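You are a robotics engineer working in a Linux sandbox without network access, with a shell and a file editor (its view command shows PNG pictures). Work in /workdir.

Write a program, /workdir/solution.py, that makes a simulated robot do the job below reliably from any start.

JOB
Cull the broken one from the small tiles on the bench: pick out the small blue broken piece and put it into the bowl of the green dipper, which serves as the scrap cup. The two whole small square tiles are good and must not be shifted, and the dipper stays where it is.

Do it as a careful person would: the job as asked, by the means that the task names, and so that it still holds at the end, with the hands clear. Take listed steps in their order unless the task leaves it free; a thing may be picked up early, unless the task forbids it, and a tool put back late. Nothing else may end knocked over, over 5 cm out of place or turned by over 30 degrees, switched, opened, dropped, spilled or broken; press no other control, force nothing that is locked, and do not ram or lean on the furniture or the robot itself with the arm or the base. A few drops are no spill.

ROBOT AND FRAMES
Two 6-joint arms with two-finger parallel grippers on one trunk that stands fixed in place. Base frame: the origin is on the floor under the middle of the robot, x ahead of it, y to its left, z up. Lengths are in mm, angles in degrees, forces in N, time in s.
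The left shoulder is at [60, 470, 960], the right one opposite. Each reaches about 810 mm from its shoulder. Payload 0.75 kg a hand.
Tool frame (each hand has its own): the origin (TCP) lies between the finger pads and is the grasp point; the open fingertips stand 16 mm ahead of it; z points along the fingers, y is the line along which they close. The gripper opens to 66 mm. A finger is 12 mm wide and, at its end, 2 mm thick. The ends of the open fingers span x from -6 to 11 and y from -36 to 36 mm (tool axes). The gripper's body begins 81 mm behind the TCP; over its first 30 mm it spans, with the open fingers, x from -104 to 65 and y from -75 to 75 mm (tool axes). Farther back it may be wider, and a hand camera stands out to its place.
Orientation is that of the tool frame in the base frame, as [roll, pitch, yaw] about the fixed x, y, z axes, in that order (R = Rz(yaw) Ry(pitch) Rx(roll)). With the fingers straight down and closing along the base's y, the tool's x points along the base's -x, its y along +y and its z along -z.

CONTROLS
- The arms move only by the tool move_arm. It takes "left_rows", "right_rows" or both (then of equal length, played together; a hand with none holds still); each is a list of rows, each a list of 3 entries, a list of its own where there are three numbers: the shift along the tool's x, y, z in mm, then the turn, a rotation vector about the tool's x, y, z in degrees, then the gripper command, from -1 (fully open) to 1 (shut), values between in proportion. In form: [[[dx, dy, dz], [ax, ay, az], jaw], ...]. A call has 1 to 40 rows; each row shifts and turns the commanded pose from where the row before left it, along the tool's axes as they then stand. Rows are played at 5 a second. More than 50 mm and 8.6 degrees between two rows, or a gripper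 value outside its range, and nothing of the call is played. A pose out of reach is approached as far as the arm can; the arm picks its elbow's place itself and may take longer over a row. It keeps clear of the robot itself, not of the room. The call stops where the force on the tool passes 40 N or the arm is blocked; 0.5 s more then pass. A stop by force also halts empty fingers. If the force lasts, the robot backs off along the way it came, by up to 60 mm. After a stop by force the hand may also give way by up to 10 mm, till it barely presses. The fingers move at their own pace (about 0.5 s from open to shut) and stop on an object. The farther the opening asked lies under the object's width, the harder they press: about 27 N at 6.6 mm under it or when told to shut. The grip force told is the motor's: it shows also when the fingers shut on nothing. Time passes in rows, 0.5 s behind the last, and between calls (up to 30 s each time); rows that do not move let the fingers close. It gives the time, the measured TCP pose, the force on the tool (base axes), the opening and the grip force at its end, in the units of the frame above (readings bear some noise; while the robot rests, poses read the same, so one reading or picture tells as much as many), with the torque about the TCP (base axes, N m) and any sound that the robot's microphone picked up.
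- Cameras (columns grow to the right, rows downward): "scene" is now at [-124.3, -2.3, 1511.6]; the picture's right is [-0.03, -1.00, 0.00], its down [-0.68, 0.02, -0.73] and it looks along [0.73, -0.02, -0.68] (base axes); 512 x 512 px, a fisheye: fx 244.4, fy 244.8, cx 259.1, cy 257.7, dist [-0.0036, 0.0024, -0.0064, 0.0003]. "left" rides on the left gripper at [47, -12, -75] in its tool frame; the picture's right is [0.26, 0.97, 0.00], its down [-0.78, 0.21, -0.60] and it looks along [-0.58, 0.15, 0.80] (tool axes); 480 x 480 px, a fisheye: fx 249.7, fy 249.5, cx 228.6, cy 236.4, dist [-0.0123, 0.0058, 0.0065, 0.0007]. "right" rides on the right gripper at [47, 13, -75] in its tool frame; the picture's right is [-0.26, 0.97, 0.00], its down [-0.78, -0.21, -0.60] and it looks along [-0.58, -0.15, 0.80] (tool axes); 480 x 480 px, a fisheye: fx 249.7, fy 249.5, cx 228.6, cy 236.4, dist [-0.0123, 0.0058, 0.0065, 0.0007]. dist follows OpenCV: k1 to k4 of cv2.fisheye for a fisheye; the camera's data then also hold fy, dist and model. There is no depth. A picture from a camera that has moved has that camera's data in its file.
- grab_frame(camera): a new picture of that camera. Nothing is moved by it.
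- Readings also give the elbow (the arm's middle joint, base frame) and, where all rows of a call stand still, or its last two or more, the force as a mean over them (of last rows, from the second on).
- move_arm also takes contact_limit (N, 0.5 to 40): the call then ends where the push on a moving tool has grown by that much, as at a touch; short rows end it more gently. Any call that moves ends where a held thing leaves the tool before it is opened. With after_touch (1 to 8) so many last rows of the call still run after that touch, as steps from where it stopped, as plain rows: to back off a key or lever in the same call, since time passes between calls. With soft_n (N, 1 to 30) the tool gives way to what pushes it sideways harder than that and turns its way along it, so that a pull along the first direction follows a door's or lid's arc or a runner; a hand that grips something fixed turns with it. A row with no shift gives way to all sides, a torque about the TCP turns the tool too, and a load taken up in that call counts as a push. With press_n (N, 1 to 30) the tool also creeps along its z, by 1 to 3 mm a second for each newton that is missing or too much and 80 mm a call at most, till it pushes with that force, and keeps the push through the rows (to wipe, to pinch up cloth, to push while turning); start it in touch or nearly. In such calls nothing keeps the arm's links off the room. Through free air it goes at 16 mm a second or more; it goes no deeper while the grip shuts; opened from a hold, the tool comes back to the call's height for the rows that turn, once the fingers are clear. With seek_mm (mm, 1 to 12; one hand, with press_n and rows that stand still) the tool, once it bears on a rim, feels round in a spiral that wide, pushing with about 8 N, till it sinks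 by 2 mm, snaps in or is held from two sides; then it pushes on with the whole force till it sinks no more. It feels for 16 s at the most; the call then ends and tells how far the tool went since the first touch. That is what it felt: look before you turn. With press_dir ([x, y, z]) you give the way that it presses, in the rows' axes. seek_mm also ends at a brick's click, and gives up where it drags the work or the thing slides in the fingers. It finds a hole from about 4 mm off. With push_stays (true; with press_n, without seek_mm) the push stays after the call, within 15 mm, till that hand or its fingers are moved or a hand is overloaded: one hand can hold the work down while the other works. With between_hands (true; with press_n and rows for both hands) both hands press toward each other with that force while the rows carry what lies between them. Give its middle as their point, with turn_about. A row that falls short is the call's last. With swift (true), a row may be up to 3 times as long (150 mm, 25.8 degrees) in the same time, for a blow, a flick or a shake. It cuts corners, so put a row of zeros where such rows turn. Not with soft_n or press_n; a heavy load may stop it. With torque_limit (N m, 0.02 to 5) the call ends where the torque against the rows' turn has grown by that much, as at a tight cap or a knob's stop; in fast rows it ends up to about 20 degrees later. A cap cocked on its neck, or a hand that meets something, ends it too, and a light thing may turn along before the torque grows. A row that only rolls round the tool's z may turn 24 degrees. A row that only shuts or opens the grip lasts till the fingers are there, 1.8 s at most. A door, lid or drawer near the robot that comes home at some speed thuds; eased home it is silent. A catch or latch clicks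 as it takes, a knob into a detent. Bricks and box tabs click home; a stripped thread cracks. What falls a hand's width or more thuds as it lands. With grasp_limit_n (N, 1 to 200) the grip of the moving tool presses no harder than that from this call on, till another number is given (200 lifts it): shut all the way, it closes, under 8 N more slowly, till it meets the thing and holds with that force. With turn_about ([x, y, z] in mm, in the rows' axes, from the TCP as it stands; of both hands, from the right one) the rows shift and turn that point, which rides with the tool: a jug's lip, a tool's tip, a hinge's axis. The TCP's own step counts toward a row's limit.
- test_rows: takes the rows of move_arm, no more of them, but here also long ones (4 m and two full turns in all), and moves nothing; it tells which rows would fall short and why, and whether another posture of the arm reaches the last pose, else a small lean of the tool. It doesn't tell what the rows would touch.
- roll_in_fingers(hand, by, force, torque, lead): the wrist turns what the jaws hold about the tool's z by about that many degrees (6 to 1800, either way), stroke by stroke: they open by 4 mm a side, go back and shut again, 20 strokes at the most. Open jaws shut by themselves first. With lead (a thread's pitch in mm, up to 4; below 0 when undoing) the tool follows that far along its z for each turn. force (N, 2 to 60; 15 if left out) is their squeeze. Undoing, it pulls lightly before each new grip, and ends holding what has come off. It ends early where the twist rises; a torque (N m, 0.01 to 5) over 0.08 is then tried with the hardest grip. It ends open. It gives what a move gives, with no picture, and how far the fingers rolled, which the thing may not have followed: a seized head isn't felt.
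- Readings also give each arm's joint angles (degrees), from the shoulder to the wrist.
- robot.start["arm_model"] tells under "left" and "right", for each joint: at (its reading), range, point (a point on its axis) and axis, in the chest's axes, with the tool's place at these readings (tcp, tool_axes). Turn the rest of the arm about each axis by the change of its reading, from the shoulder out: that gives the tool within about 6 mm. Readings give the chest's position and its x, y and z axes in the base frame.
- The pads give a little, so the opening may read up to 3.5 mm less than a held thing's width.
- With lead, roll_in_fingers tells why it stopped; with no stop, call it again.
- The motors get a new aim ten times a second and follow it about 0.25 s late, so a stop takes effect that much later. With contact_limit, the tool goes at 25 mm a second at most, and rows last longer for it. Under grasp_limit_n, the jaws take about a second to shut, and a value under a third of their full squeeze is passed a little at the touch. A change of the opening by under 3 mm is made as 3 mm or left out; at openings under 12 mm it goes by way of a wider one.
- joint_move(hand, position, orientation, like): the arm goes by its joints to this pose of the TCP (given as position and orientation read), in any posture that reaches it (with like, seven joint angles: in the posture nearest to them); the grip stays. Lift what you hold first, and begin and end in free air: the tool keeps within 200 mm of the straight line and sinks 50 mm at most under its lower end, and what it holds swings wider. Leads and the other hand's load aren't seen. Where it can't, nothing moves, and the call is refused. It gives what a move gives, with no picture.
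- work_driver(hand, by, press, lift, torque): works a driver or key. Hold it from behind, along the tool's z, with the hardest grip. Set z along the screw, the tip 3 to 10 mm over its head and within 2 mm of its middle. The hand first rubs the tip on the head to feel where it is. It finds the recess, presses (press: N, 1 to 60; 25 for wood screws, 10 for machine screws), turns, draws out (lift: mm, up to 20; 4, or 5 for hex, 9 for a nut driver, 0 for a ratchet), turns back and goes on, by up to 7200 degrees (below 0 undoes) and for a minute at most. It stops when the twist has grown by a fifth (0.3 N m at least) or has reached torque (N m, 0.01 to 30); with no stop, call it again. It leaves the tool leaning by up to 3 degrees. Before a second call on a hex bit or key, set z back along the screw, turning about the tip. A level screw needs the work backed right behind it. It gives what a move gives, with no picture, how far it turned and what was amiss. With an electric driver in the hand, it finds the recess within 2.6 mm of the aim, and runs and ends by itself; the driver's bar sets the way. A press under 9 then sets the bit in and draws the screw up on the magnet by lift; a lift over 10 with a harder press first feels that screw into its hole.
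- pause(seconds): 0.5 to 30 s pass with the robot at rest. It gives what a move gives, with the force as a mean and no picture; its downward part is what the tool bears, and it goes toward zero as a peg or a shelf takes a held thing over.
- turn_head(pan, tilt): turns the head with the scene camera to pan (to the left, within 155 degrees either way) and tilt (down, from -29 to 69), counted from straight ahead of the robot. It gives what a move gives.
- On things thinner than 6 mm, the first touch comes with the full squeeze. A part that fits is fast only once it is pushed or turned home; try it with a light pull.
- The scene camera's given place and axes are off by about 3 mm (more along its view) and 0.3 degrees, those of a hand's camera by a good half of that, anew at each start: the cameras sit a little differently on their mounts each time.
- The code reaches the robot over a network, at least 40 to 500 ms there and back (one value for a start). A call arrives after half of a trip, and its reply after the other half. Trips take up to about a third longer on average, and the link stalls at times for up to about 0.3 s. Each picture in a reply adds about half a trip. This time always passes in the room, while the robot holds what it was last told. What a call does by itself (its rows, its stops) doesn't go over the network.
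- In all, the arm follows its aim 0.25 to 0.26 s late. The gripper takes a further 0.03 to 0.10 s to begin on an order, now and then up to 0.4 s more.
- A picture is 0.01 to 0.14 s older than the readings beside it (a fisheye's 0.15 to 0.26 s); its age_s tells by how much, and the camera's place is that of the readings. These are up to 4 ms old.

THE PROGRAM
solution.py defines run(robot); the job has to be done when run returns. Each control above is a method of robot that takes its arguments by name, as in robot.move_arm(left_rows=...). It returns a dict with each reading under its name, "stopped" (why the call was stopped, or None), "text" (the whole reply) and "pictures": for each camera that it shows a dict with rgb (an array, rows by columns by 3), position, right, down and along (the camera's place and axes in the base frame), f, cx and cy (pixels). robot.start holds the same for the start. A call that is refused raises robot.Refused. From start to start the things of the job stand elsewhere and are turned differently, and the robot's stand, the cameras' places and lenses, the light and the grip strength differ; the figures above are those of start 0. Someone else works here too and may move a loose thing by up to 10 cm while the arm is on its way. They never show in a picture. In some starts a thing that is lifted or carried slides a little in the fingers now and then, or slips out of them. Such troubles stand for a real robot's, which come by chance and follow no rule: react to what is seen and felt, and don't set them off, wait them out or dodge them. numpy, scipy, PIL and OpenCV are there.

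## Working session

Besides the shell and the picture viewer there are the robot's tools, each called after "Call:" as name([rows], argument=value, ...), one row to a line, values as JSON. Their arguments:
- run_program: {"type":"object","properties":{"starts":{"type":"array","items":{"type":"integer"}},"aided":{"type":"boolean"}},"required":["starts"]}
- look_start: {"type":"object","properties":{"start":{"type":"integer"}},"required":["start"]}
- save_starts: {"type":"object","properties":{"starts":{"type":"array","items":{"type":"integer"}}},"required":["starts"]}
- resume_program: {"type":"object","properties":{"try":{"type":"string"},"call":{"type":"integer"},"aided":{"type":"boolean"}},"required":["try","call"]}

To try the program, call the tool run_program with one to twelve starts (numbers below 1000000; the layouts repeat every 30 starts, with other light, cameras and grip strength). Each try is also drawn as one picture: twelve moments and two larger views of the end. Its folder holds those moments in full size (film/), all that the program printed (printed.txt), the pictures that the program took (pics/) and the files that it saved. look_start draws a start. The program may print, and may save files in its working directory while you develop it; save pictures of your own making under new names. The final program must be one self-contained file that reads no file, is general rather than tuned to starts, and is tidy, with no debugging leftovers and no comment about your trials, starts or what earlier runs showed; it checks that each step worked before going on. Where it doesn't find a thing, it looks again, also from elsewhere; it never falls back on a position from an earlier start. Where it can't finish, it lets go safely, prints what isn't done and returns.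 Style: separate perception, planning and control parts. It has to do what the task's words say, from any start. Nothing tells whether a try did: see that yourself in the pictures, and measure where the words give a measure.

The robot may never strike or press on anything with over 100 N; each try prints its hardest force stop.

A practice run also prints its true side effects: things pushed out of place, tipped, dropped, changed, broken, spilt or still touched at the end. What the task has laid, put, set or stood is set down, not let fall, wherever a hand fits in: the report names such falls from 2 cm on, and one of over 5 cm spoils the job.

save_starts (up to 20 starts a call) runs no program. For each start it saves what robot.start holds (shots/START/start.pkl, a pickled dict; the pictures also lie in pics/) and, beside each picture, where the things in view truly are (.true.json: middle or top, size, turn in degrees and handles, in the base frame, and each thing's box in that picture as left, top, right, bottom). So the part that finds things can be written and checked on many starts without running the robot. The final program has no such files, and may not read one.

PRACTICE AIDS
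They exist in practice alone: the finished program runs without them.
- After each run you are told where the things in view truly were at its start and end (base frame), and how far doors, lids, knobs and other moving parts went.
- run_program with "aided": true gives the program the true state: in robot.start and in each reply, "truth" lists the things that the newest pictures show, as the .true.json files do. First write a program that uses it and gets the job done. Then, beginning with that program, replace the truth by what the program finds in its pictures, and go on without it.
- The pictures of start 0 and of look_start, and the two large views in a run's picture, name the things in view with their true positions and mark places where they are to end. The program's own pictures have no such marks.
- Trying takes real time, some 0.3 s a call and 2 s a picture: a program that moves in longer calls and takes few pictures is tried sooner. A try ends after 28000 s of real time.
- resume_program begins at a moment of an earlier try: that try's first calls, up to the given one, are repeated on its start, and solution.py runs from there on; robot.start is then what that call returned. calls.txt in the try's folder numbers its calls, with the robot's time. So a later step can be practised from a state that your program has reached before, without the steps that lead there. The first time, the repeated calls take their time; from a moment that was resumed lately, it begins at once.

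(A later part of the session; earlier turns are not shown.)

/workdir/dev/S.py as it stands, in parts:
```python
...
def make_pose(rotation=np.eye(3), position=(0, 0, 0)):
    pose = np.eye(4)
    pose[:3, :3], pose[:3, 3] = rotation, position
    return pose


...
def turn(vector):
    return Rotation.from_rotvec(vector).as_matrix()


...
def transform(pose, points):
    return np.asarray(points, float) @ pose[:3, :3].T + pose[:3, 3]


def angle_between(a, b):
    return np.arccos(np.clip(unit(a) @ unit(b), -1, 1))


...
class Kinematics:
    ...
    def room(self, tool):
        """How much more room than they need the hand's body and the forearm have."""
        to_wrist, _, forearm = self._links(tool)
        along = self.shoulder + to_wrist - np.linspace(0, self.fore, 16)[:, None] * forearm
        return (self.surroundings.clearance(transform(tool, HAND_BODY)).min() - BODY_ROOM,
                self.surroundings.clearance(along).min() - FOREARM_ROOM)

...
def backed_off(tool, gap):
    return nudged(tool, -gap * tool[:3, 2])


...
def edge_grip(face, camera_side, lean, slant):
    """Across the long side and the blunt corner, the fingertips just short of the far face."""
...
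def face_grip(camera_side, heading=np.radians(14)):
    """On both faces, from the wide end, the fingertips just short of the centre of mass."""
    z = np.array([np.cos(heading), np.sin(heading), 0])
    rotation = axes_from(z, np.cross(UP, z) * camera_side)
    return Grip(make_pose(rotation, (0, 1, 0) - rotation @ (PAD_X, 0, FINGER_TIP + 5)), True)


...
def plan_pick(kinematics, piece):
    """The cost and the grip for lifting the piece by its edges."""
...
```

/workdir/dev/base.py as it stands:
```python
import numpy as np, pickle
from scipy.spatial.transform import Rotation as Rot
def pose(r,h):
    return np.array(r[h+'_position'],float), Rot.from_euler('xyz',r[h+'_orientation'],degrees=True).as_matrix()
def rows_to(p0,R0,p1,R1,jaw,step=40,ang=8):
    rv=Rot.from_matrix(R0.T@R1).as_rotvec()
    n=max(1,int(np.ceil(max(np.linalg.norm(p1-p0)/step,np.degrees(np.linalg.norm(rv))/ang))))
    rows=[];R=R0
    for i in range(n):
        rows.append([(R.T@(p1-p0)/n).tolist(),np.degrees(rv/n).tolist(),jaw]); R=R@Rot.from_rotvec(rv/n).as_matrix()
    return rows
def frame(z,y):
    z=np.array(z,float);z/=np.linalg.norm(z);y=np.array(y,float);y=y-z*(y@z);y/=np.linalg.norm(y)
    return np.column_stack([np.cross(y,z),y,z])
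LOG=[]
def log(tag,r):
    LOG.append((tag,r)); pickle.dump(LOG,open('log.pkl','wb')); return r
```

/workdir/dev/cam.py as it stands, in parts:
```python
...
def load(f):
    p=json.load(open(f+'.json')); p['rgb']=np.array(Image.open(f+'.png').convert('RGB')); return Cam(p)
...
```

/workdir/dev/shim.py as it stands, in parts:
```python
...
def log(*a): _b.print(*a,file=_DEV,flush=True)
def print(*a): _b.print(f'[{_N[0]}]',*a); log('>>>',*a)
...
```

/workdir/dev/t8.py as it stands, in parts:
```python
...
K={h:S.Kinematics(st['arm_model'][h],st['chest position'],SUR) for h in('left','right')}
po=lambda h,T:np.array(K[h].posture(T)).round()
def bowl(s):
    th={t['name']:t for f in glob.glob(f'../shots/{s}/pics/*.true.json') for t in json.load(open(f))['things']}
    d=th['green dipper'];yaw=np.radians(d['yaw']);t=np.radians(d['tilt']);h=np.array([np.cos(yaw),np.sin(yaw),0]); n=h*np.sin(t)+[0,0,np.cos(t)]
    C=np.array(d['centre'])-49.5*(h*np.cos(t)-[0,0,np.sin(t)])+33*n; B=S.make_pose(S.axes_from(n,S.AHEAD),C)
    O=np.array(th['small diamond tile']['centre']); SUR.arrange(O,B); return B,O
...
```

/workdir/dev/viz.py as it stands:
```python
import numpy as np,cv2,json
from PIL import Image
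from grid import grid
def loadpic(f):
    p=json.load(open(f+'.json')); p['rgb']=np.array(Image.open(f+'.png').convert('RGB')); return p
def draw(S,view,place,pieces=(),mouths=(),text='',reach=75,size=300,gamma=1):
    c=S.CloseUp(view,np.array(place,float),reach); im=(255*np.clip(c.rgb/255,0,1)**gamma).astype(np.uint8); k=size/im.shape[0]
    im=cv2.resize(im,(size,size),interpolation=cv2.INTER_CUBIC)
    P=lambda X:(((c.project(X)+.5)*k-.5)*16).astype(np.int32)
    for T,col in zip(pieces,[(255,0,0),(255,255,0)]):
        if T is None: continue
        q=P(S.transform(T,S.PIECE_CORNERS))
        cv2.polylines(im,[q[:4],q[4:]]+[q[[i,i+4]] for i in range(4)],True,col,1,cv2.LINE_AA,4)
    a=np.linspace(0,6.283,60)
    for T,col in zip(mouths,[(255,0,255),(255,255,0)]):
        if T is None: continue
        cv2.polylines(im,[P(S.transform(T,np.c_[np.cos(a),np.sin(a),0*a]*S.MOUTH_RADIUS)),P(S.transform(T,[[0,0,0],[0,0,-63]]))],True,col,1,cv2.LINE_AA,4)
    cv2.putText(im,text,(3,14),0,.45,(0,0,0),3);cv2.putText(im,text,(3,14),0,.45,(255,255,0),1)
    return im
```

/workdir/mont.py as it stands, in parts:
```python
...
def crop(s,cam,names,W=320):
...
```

```bash
cd /workdir/dev; cat t8.py replay.py t18.py; python3 -c "
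import pickle
s=pickle.load(open('../runs/009_start57/log.pkl','rb'))[0]
print(s['arm_model']['left'])"
```

```text
import S,pickle,numpy as np,json,glob,time,sys
np.set_printoptions(suppress=True,precision=0,linewidth=200)
st=pickle.load(open('../shots/0/start.pkl','rb'))
SUR=S.Surroundings()
K={h:S.Kinematics(st['arm_model'][h],st['chest position'],SUR) for h in('left','right')}
po=lambda h,T:np.array(K[h].posture(T)).round()
def bowl(s):
    th={t['name']:t for f in glob.glob(f'../shots/{s}/pics/*.true.json') for t in json.load(open(f))['things']}
    d=th['green dipper'];yaw=np.radians(d['yaw']);t=np.radians(d['tilt']);h=np.array([np.cos(yaw),np.sin(yaw),0]); n=h*np.sin(t)+[0,0,np.cos(t)]
    C=np.array(d['centre'])-49.5*(h*np.cos(t)-[0,0,np.sin(t)])+33*n; B=S.make_pose(S.axes_from(n,S.AHEAD),C)
    O=np.array(th['small diamond tile']['centre']); SUR.arrange(O,B); return B,O
if __name__=='__main__':
  for s in range(30):
    B,O=bowl(s); C=B[:3,3]; n=B[:3,2]; side=S.unit(np.cross(S.UP,n)); hd=S.unit(n*(1,1,0))
    print(s,C[:2]-O[:2],'%.0f'%np.degrees(np.arctan2(n[1],n[0])),end=' '); t0=time.time()
    for h,cs in(('left',-1),('left',1)):
        H=np.linalg.inv(S.face_grip(cs).pose);l=S.plan_lowering(K[h],B,H,18)
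        if l is None: print('| none',end=' '); continue
        T=l.tool; P=T@H
        print('| c%4.0f d%3.0f r%3.0f lean %2.0f roll %4.0f view %2.0f along %3.0f'%(l.cost,l.depth,l.parameters[3],np.degrees(np.arccos(-T[2,2])),po(h,T)[3],np.degrees(S.angle_between(S.transform(T,S.CAMERA)-C,n)),(P[:3,3]-C)@hd),np.array(K[h].room(T)),end=' ')
    c,ts=S.plan_bowl_views(K['left'],S.make_pose(position=C)); print('V %.0f'%c,po('left',ts[0])[3],'t%.1f'%(time.time()-t0))
import S,pickle,numpy as np,sys,time
from base import pose
from viz import draw,grid
np.set_printoptions(suppress=True,precision=1,linewidth=200)
def views(run):
    st,L,F=pickle.load(open(f'{run}/log.pkl','rb')); last=st; V={}
    M={h:np.linalg.inv(S.make_pose(*pose(st,h)[::-1]))@S.View(st['pictures'][h]).pose for h in('left','right')}
    def mk(p,c,w):
        v=S.View(p,w); v.tool=v.pose@np.linalg.inv(M[c]); return v
    for i,(n,k,r) in enumerate(L):
        if n=='grab_frame':
            for c,p in r['pictures'].items():
                if c=='scene': V[p['tag']]=lambda p=p:S.View(p)
                else: V[p['tag']]=lambda p=p,c=c,w=last[c+'_width']:mk(p,c,w)
        elif 'left_position' in r: last=r
    return V,F
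from replay import *
import cv2
ims=[]
for spec in sys.argv[1:]:
    run,*tags=spec.split(',')
    V,F=views('../runs/'+run)
    for t in tags:
        v=V[t](); im=np.clip(v.rgb,0,255).astype(np.uint8)
        if t[-1]=='s': im=im[176:336,190:350]
        im=cv2.resize(im,(400,400),interpolation=cv2.INTER_CUBIC); cv2.putText(im,run[4:]+' '+t,(5,20),0,.6,(255,0,0),2); ims.append(im)
grid(ims,4,'../v.png')
{'at': [60.88, 22.3, 0.0, 51.0, 0.01, 107.47, 60.79], 'range': [[-175.0, 175.0], [-104.0, 70.0], [0.0, 0.0], [2.0, 178.0], [-175.0, 175.0], [-105.0, 126.0], [-175.0, 175.0]], 'point': [[60.0, 470.0, -48.1], [60.0, 470.0, 0.0], [60.0, 470.0, 0.0], [142.2, 322.4, 255.0], [235.4, 155.0, 312.4], [282.0, 71.4, 341.1], [281.3, 72.6, 236.4]], 'axis': [[0.0, 0.0, -1.0], [0.8736, 0.4866, 0.0], [0.0, 0.0, 0.0], [0.8736, 0.4866, 0.0], [-0.4661, 0.8368, -0.2873], [0.8737, 0.4865, -0.0002], [0.0068, -0.0117, 0.9999]], 'slides': [False, False, False, False, False, False, False], 'tcp': [280.8, 73.7, 141.4], 'tool_axes': [[-1.0, 0.0009, 0.006], [0.0009, 0.9999, 0.0117], [-0.006, 0.0117, -0.9999]]}
```

```bash
cd /workdir/dev; python3 t8.py
```

```text
0 [ 55. 181.] -95 | c -46 d  3 r  9 lean 25 roll  -72 view 44 along   5 [15. 37.] | c -52 d 17 r  7 lean 23 roll -160 view  9 along   2 [13. 29.] V 16 -10.0 t5.8
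1 [ 11. 233.] -113 | c -70 d 24 r 11 lean 15 roll  -18 view 47 along   3 [20. 47.] | c -69 d 26 r 10 lean 12 roll  -73 view 31 along   1 [ 9. 39.] V 12 -10.0 t5.7
2 [ -8. 199.] 81 | c -71 d 24 r 11 lean 22 roll    3 view 43 along  -3 [22. 25.] | c -71 d 25 r 10 lean 22 roll    7 view 42 along  -6 [19. 16.] V 16 -11.0 t3.0
3 [-11. 168.] 34 | c -55 d 18 r  9 lean 27 roll   15 view 58 along   4 [24. 29.] | c -56 d 17 r  9 lean 23 roll  148 view  5 along   1 [20. 63.] V 16 -10.0 t3.0
4 [-19. 191.] 68 | c -74 d 25 r 12 lean 16 roll    4 view 31 along  -6 [19. 26.] | c -76 d 27 r 11 lean 12 roll    5 view 33 along  -2 [20. 33.] V 12 -11.0 t2.3
5 [-13. 172.] 172 | c -72 d 25 r 11 lean 22 roll   65 view 39 along  -6 [20. 89.] | c -73 d 25 r 11 lean 23 roll   17 view 30 along  -7 [19. 87.] V 16 -12.0 t3.1
6 [ 43. 206.] -107 | c -68 d 23 r 10 lean 17 roll  -35 view 48 along   4 [19. 41.] | c -65 d 23 r 11 lean 17 roll  143 view 19 along   4 [18. 43.] V 12 -10.0 t6.0
7 [ 27. 211.] -125 | c -67 d 22 r 10 lean 19 roll  -27 view 48 along   4 [18. 30.] | c -65 d 22 r 10 lean 16 roll  -79 view 31 along   1 [ 9. 19.] V 18 16.0 t4.4
8 [ 15. 234.] -62 | c -59 d 15 r  9 lean  9 roll   83 view 40 along   5 [14. 19.] | c -58 d 18 r  8 lean 12 roll  122 view 23 along   8 [14. 24.] V 13 -10.0 t2.7
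9 [-22. 200.] 63 | c -74 d 25 r 12 lean 16 roll    3 view 38 along  -3 [21. 26.] | c -74 d 26 r 11 lean 14 roll    6 view 38 along  -3 [20. 25.] V 12 -10.0 t3.0
10 [ -3. 214.] -52 | c -58 d 14 r  9 lean  9 roll   85 view 41 along   5 [15. 46.] | c -57 d 19 r  8 lean 13 roll -145 view  5 along   3 [ 7. 23.] V 12 -10.0 t2.7
11 [ 36. 172.] 95 | c -71 d 23 r 11 lean 23 roll    0 view 40 along  -4 [15.  0.] | c -71 d 25 r 10 lean 22 roll    0 view 40 along  -4 [15. -0.] V 16 -11.0 t1.5
12 [ 13. 189.] 116 | c -74 d 26 r 12 lean 17 roll  -72 view 32 along  -6 [ 6. 20.] | c -75 d 26 r 12 lean 18 roll    2 view 32 along  -6 [16. 28.] V 16 -12.0 t2.0
13 [ 26. 214.] -136 | c -63 d 21 r 10 lean 24 roll   -4 view 53 along   2 [23. 31.] | c -62 d 20 r 10 lean 21 roll -147 view  4 along  -1 [ 6. 16.] V 23 -11.0 t3.2
14 [ -4. 218.] -45 | c -49 d  5 r  9 lean 17 roll   84 view 40 along   7 [15. 43.] | c -53 d 21 r  6 lean 18 roll  159 view  8 along   5 [17. 43.] V 18 16.0 t3.0
15 [-26. 190.] 76 | c -72 d 24 r 11 lean 21 roll    3 view 40 along  -4 [21. 18.] | c -73 d 26 r 10 lean 21 roll    6 view 39 along  -6 [18. 11.] V 16 -11.0 t2.4
16 [ 52. 237.] -100 | c -60 d 17 r  9 lean 20 roll  -34 view 52 along   7 [19. 32.] | c -60 d 19 r  9 lean 22 roll  140 view 14 along   6 [17. 40.] V 18 16.0 t2.7
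17 [ 29. 203.] 105 | c -74 d 25 r 12 lean 19 roll    3 view 33 along  -7 [17. 11.] | c -75 d 26 r 11 lean 17 roll    2 view 34 along  -5 [17. 10.] V 16 -12.0 t2.2
18 [ -3. 153.] 110 | c -74 d 24 r 12 lean 20 roll    2 view 33 along  -8 [17. 47.] | c -75 d 26 r 11 lean 19 roll    2 view 33 along  -6 [16. 44.] V 16 -11.0 t3.1
19 [  4. 243.] -65 | c -71 d 25 r 10 lean  5 roll   80 view 39 along   3 [13. 33.] | c -71 d 25 r 10 lean  3 roll  -94 view 31 along   3 [14. 28.] V 7 -10.0 t2.8
20 [-21. 188.] -74 | c -59 d 15 r  9 lean 11 roll   87 view 40 along   5 [13. 74.] | c -59 d 15 r  9 lean 10 roll  -87 view 36 along   5 [14. 66.] V 12 -10.0 t2.5
21 [-26. 152.] 84 | c -73 d 24 r 12 lean 20 roll    4 view 35 along  -7 [18. 26.] | c -75 d 27 r 11 lean 18 roll    4 view 36 along  -5 [17. 25.] V 16 -12.0 t2.1
22 [ -6. 183.] -44 | c -49 d  5 r  9 lean 16 roll   80 view 38 along   6 [17. 75.] | c -55 d 20 r  7 lean 17 roll -159 view  6 along   4 [17. 32.] V 16 -12.0 t3.4
23 [-17. 242.] -4 | c -57 d 15 r  8 lean 17 roll   59 view 50 along   7 [13. 12.] | c -59 d 19 r  8 lean 13 roll  150 view  5 along   3 [19. 48.] V 12 -10.0 t4.0
24 [ 10. 182.] 59 | c -69 d 23 r 11 lean 20 roll    4 view 46 along   0 [22. 22.] | c -68 d 22 r 10 lean 22 roll    8 view 45 along  -4 [22. 10.] V 16 -12.0 t3.7
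25 [  5. 144.] -177 | c -66 d 22 r 10 lean 33 roll   -0 view 44 along  -6 [17. 96.] | c -65 d 21 r 10 lean 34 roll    0 view 44 along  -7 [18. 97.] V 20 -14.0 t4.0
26 [-17. 267.] -90 | c -73 d 25 r 11 lean  7 roll  -30 view 42 along   3 [15. 38.] | c -73 d 26 r 11 lean  5 roll  -73 view 31 along   2 [13. 34.] V 10 -9.0 t6.8
27 [  3. 184.] -79 | c -42 d  4 r  8 lean 23 roll  102 view 46 along   6 [12. 41.] | c -47 d 20 r  5 lean 22 roll -160 view 11 along   6 [15. 25.] V 16 -10.0 t2.9
28 [ 28. 186.] -132 | c -55 d 16 r 10 lean 30 roll   -1 view 57 along   2 [28. 67.] | c -56 d 16 r 10 lean 27 roll -148 view  4 along  -0 [24. 43.] V 23 12.0 t2.5
29 [ -8. 200.] 54 | c -74 d 26 r 12 lean 14 roll    4 view 34 along  -4 [16. 19.] | c -75 d 26 r 11 lean 12 roll    6 view 35 along  -2 [20. 22.] V 12 -11.0 t2.4
```

View /workdir/runs/009_start30/fits.png

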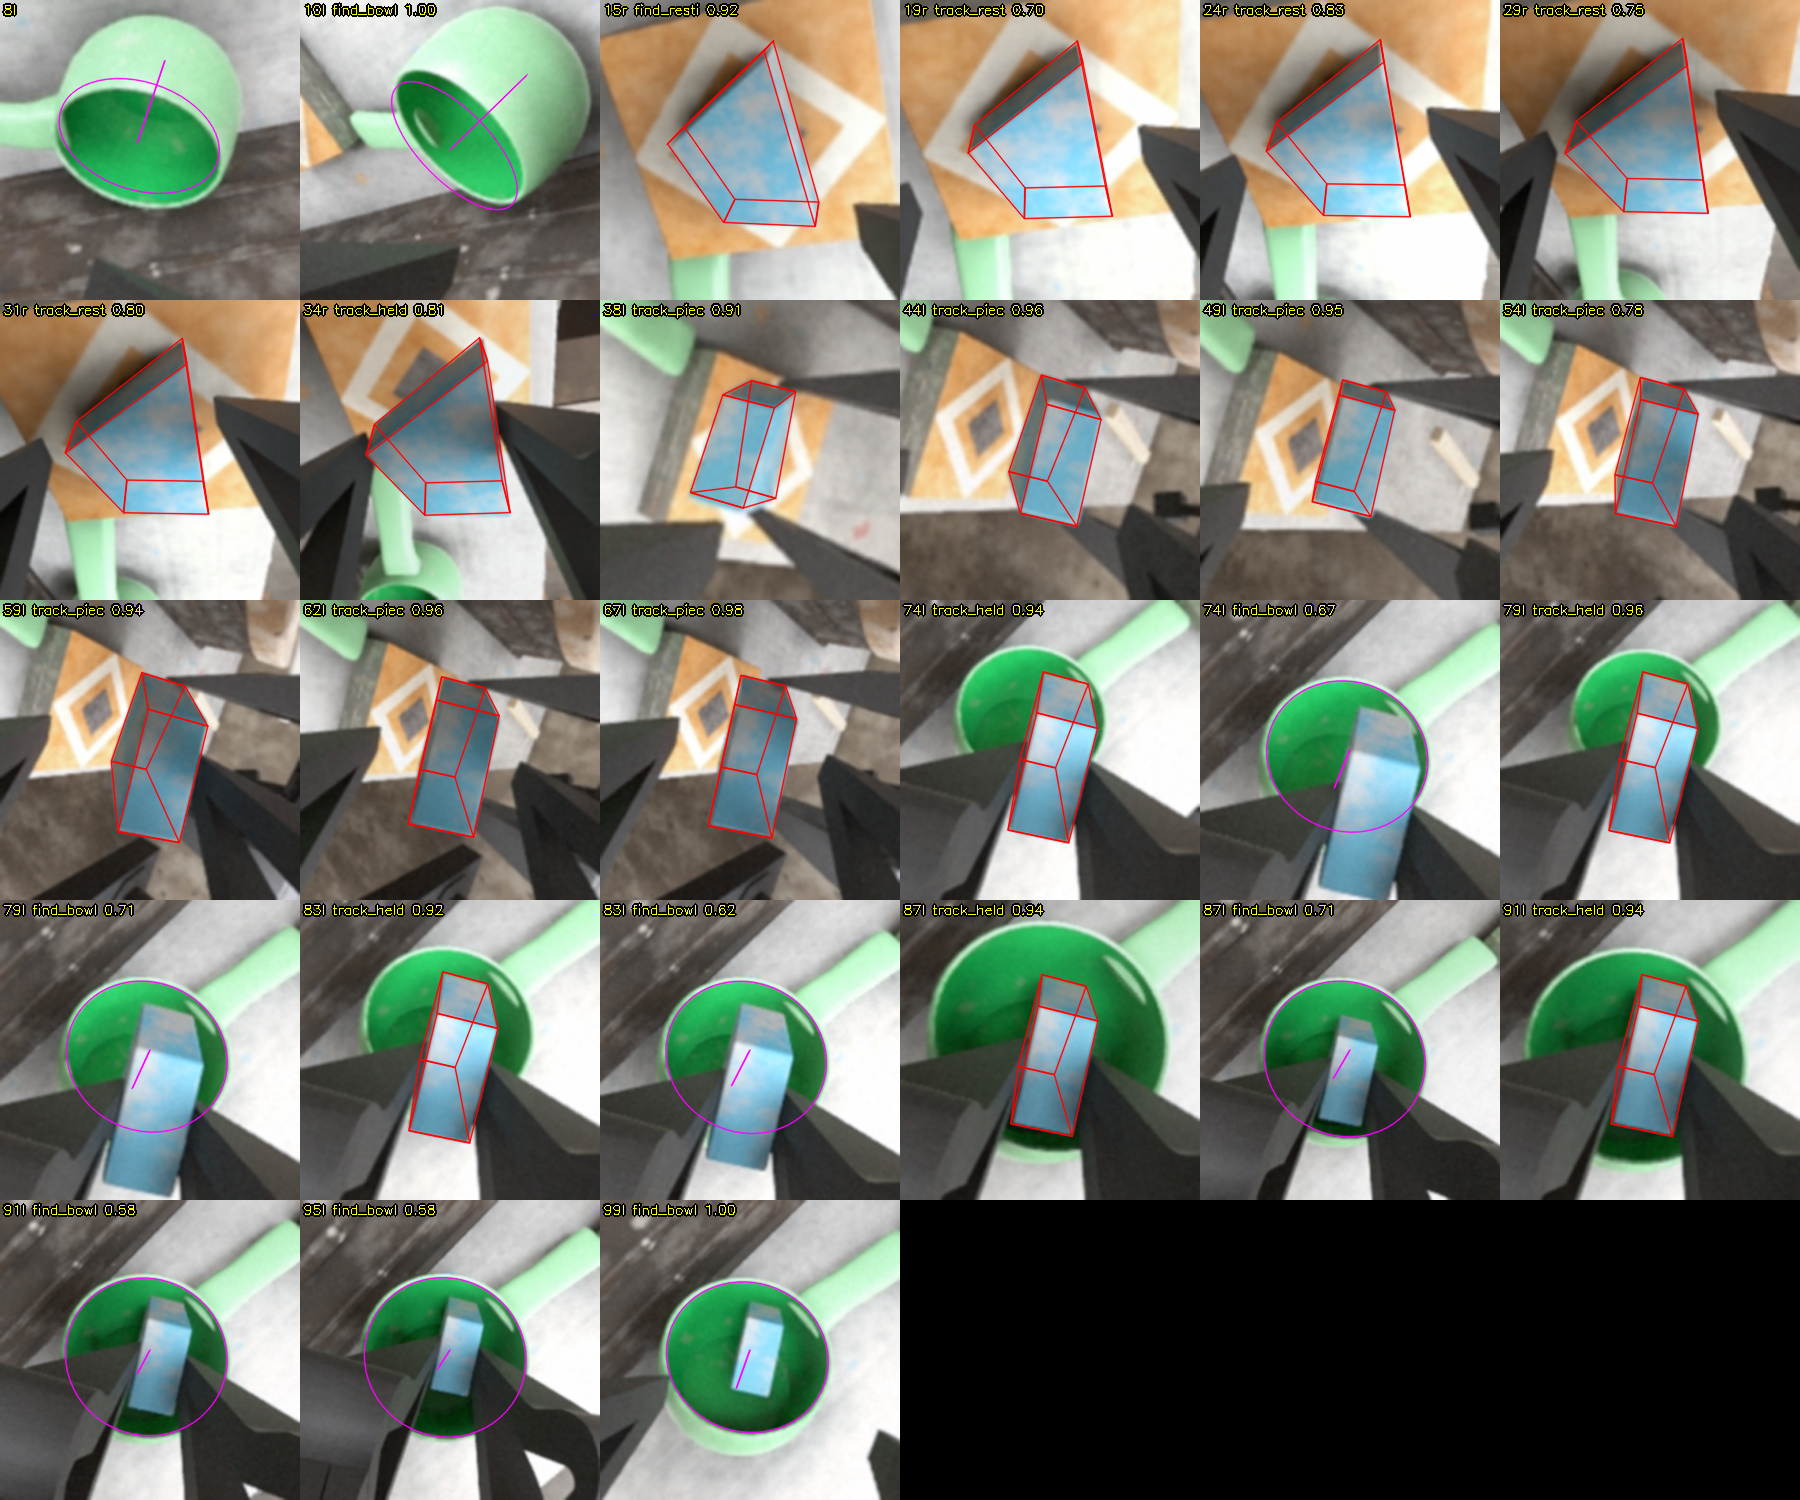

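```bash
cd /workdir/dev; python3 -c "
from PIL import Image
im=Image.open('../runs/009_start57/fits.png'); print(im.size); im.crop((0,0,1800,900)).resize((1500,750)).save('../v.png')"
```

```text
(1800, 4500)
```

View /workdir/v.png

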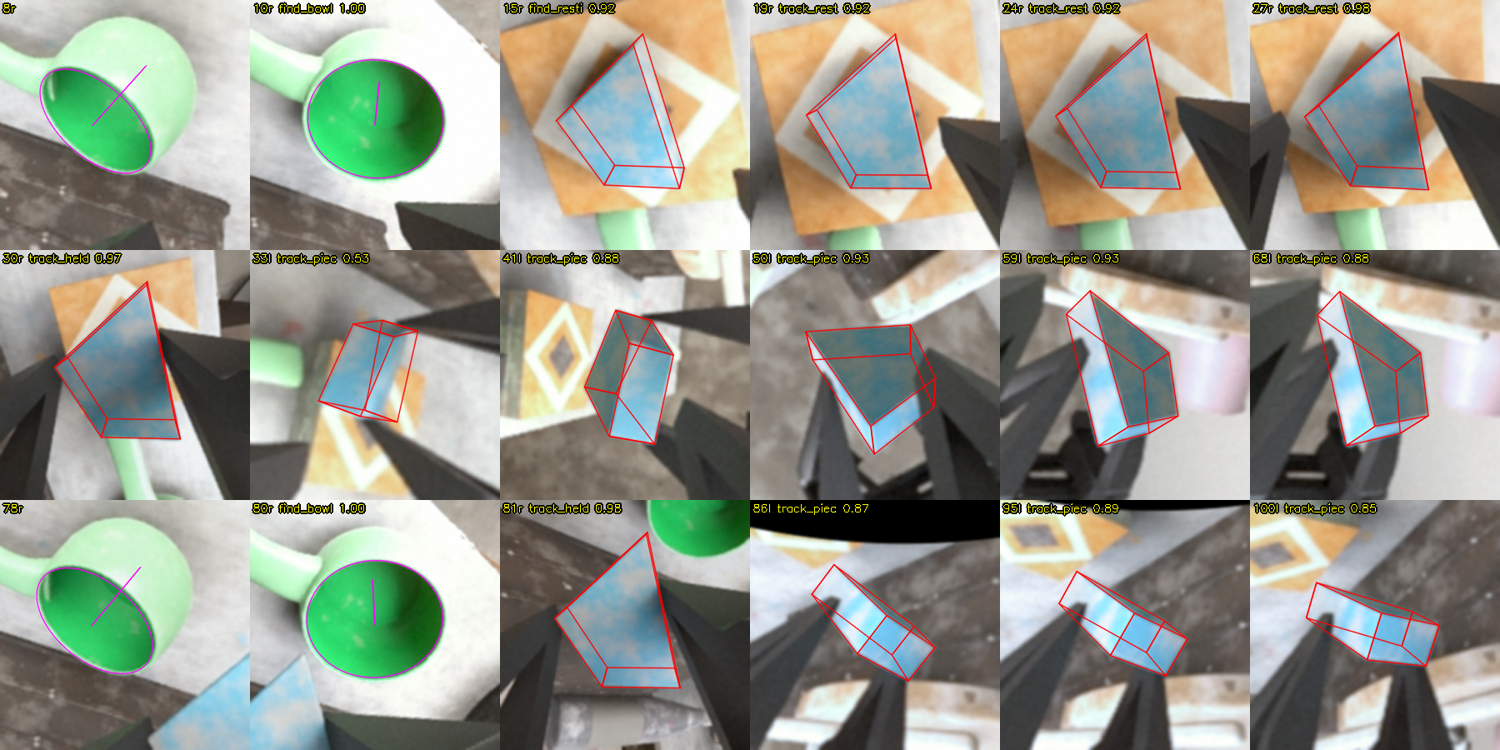

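```bash
cd /workdir/dev; grep -c "at its end" ../runs/00[89]*/dev.txt; grep -c "out of reach" ../runs/00[89]*/dev.txt | tr '\n' ' '; cat > t21.py <<'E'
import S,pickle,glob,numpy as np
from base import pose
np.set_printoptions(suppress=True,precision=0,linewidth=200)
for d in sorted(glob.glob('../runs/00[89]*')):
    st,L,F=pickle.load(open(d+'/log.pkl','rb')); got=False
    for n,k,r in L:
        if n!='move_arm': continue
        R=S.make_pose(*pose(r,'right')[::-1]); Lf=S.make_pose(*pose(r,'left')[::-1])
        if not got and 40<r['right_width']<45 and r['right_finger_force']>10:
            got=True; print(d[8:],'pick z',R[:3,2]*100,'x',R[:3,0]*100,end=' ')
        if 15<r['left_width']<20 and 40<r['right_width']<45:
            a=S.transform(R,S.HAND_BODY); b=S.transform(Lf,S.HAND_BODY)
            print('angle %.0f'%np.degrees(S.angle_between(R[:3,2],Lf[:3,2])),'gap %.0f'%np.linalg.norm(a[:,None]-b,axis=2).min(),end=''); break
    print()
for cs in(-1,1):
  for ts in (-1,1):
    print(cs,ts,[round(np.linalg.norm(S.transform(S.edge_grip(1,cs,np.radians(l),0).pose,S.HAND_BODY)[:,None]-S.transform(S.face_grip(ts).pose,S.HAND_BODY),axis=2).min()) for l in range(-40,41,10)])
E
python3 t21.py
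```

```text
../runs/008_start30/dev.txt:0
../runs/008_start31/dev.txt:0
../runs/008_start32/dev.txt:0
../runs/008_start35/dev.txt:0
../runs/008_start44/dev.txt:0
../runs/008_start47/dev.txt:0
../runs/008_start53/dev.txt:0
../runs/008_start57/dev.txt:0
../runs/009_start30/dev.txt:0
../runs/009_start31/dev.txt:0
../runs/009_start35/dev.txt:0
../runs/009_start53/dev.txt:0
../runs/009_start56/dev.txt:0
../runs/009_start57/dev.txt:211
../runs/008_start30/dev.txt:0 ../runs/008_start31/dev.txt:0 ../runs/008_start32/dev.txt:0 ../runs/008_start35/dev.txt:0 ../runs/008_start44/dev.txt:0 ../runs/008_start47/dev.txt:0 ../runs/008_start53/dev.txt:0 ../runs/008_start57/dev.txt:0 ../runs/009_start30/dev.txt:0 ../runs/009_start31/dev.txt:0 ../runs/009_start35/dev.txt:0 ../runs/009_start53/dev.txt:0 ../runs/009_start56/dev.txt:0 ../runs/009_start57/dev.txt:211 008_start30 pick z [ -4.  25. -97.] x [  5. -97. -25.] angle 101 gap 59
008_start31 pick z [  4.  33. -94.] x [  6. -94. -33.] angle 109 gap 81
008_start32 pick z [  4.  29. -96.] x [  6. -96. -29.] angle 106 gap 51
008_start35 pick z [ -2.  28. -96.] x [  2. -96. -28.] angle 104 gap 65
008_start44 pick z [  3.  34. -94.] x [ -2. -94. -34.] angle 110 gap 76
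008_start47 pick z [  3.  20. -98.] x [  7. -98. -20.] angle 102 gap 49
008_start53 pick z [ -5.  32. -95.] x [  6. -94. -32.] angle 110 gap 71
008_start57 pick z [  4.  27. -96.] x [ 10. -96. -26.] angle 102 gap 62
009_start30 pick z [  4.  18. -98.] x [  9. -98. -18.] angle 98 gap 54
009_start31 pick z [  7.  31. -95.] x [  8. -95. -30.] angle 108 gap 81
009_start35 pick z [  9.  28. -96.] x [  3. -96. -28.] angle 103 gap 70
009_start53 pick z [  3.  36. -93.] x [ 11. -93. -35.] angle 109 gap 71
009_start56 pick z [ 11.  21. -97.] x [ 14. -97. -19.] angle 101 gap 42
009_start57 pick z [  7. -23. -97.] x [  6. -97.  23.] 
-1 -1 [18, 19, 8, 11, 28, 46, 64, 81, 97]
-1 1 [16, 13, 9, 11, 27, 45, 63, 80, 96]
1 -1 [13, 13, 13, 20, 30, 49, 67, 85, 103]
1 1 [9, 8, 14, 15, 26, 49, 66, 84, 102]
```

```bash
cd /workdir/dev; cat > t22.py <<'E'
from t8 import *
seen=set()
for s in range(30):
    B,O=bowl(s)
    if tuple(O[:2]) in seen: continue
    seen.add(tuple(O[:2])); print('layout',s,O)
    piece=S.make_pose(S.turn(S.UP*np.radians(-90)),O+(1,-1,17))
    for cs in(-1,1):
      for l in(-20,0,10,15,20,30):
        out=[]
        for sl in(-6.5,0,6.5):
            T=piece@S.edge_grip(1,cs,np.radians(l),np.radians(sl)).pose
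            out.append(np.r_[K['right'].room(T),K['right'].room(S.backed_off(T,45))])
        if s in(0,27): print('  ',cs,l,*out,po('right',T))
    c,g=S.plan_pick(K['right'],piece); T=piece@g.pose; print('   ->',round(c),T[:3,2]*100,T[:3,0]*100)
E
python3 t22.py; grep -n "15r\|19r" ../runs/009_start57/dev.txt | head -3; python3 - <<'E'
import pickle,numpy as np
for r in ('009_start57','009_start30'):
    F=pickle.load(open(f'/workdir/runs/{r}/log.pkl','rb'))[2]
    print([f[4].round(2) for f in F if f[0]=='find_resting_piece'][0])
E
```

```text
layout 0 [ 500. -130.  874.]
   -1 -20 [-30.  59. -14.  95.] [-20.  71.  -3. 108.] [ -9.  88.  10. 125.] [ 10. -19. 102. 132.]
   -1 0 [-34.  57. -23.  94.] [-24.  67. -11. 106.] [-13.  84.   5. 122.] [ 54.  -4.  76. 129.]
   -1 10 [-33.  48. -25.  82.] [-24.  61. -13.  93.] [-14.  78.   3. 110.] [ 75.   5.  66. 122.]
   -1 15 [-32.  41. -26.  75.] [-23.  53. -14.  84.] [-14.  70.   1. 100.] [ 85.  10.  61. 118.]
   -1 20 [-33.  33. -28.  65.] [-23.  44. -16.  74.] [-13.  60.  -1.  89.] [ 95.  16.  57. 113.]
   -1 30 [-34.  13. -35.  43.] [-24.  23. -24.  49.] [-14.  38. -13.  63.] [113.  30.  52. 100.]
   1 -20 [-29.  59. -12.  95.] [-19.  71.  -1. 107.] [ -8.  88.  11. 125.] [  6. -19. 103. -48.]
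   1 0 [-34.  58. -23.  95.] [-24.  68. -10. 106.] [-13.  85.   6. 123.] [ 50.  -4.  76. -51.]
   1 10 [-33.  51. -24.  84.] [-24.  63. -13.  95.] [-14.  81.   3. 112.] [ 71.   5.  66. -57.]
   1 15 [-33.  44. -25.  77.] [-24.  56. -14.  87.] [-14.  73.   2. 103.] [ 82.  10.  62. -61.]
   1 20 [-33.  36. -26.  68.] [-23.  47. -14.  77.] [-14.  63.   1.  92.] [ 92.  16.  58. -66.]
   1 30 [-34.  17. -33.  47.] [-24.  27. -22.  53.] [-13.  42. -11.  67.] [110.  30.  52. -79.]
   -> 55 [ 11.  26. -96.] [  3. -97. -26.]
layout 2 [ 550. -130.  874.]
   -> 55 [ 11.  26. -96.] [  3. -97. -26.]
layout 4 [ 450. -130.  874.]
   -> 54 [ 11.  26. -96.] [  3. -97. -26.]
layout 7 [ 450. -180.  874.]
   -> 55 [ 11.  26. -96.] [  3. -97. -26.]
layout 13 [ 500. -180.  874.]
   -> 55 [ 11.  26. -96.] [  3. -97. -26.]
26:   [15r] find_resting_piece q=0.92 (array([ 500.9, -180.4,  887.9]), array([-1.1, -4.6,  2.9])) 
32:   [19r] track_resting_piece q=0.92 (array([ 499.8, -182. ,  888.7]), array([-1. , -1.6,  0.8])) [-1.7 -2.5 -0.2]
[[ 7.0000e-02  9.9000e-01  8.0000e-02  5.0085e+02]
 [-1.0000e+00  7.0000e-02 -2.0000e-02 -1.8042e+02]
 [-2.0000e-02 -7.0000e-02  1.0000e+00  8.8792e+02]
 [ 0.0000e+00  0.0000e+00  0.0000e+00  1.0000e+00]]
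[[ 8.0000e-02  9.9000e-01  1.0000e-01  4.9894e+02]
 [-1.0000e+00  8.0000e-02 -5.0000e-02 -1.3503e+02]
 [-5.0000e-02 -9.0000e-02  9.9000e-01  8.8848e+02]
 [ 0.0000e+00  0.0000e+00  0.0000e+00  1.0000e+00]]
```

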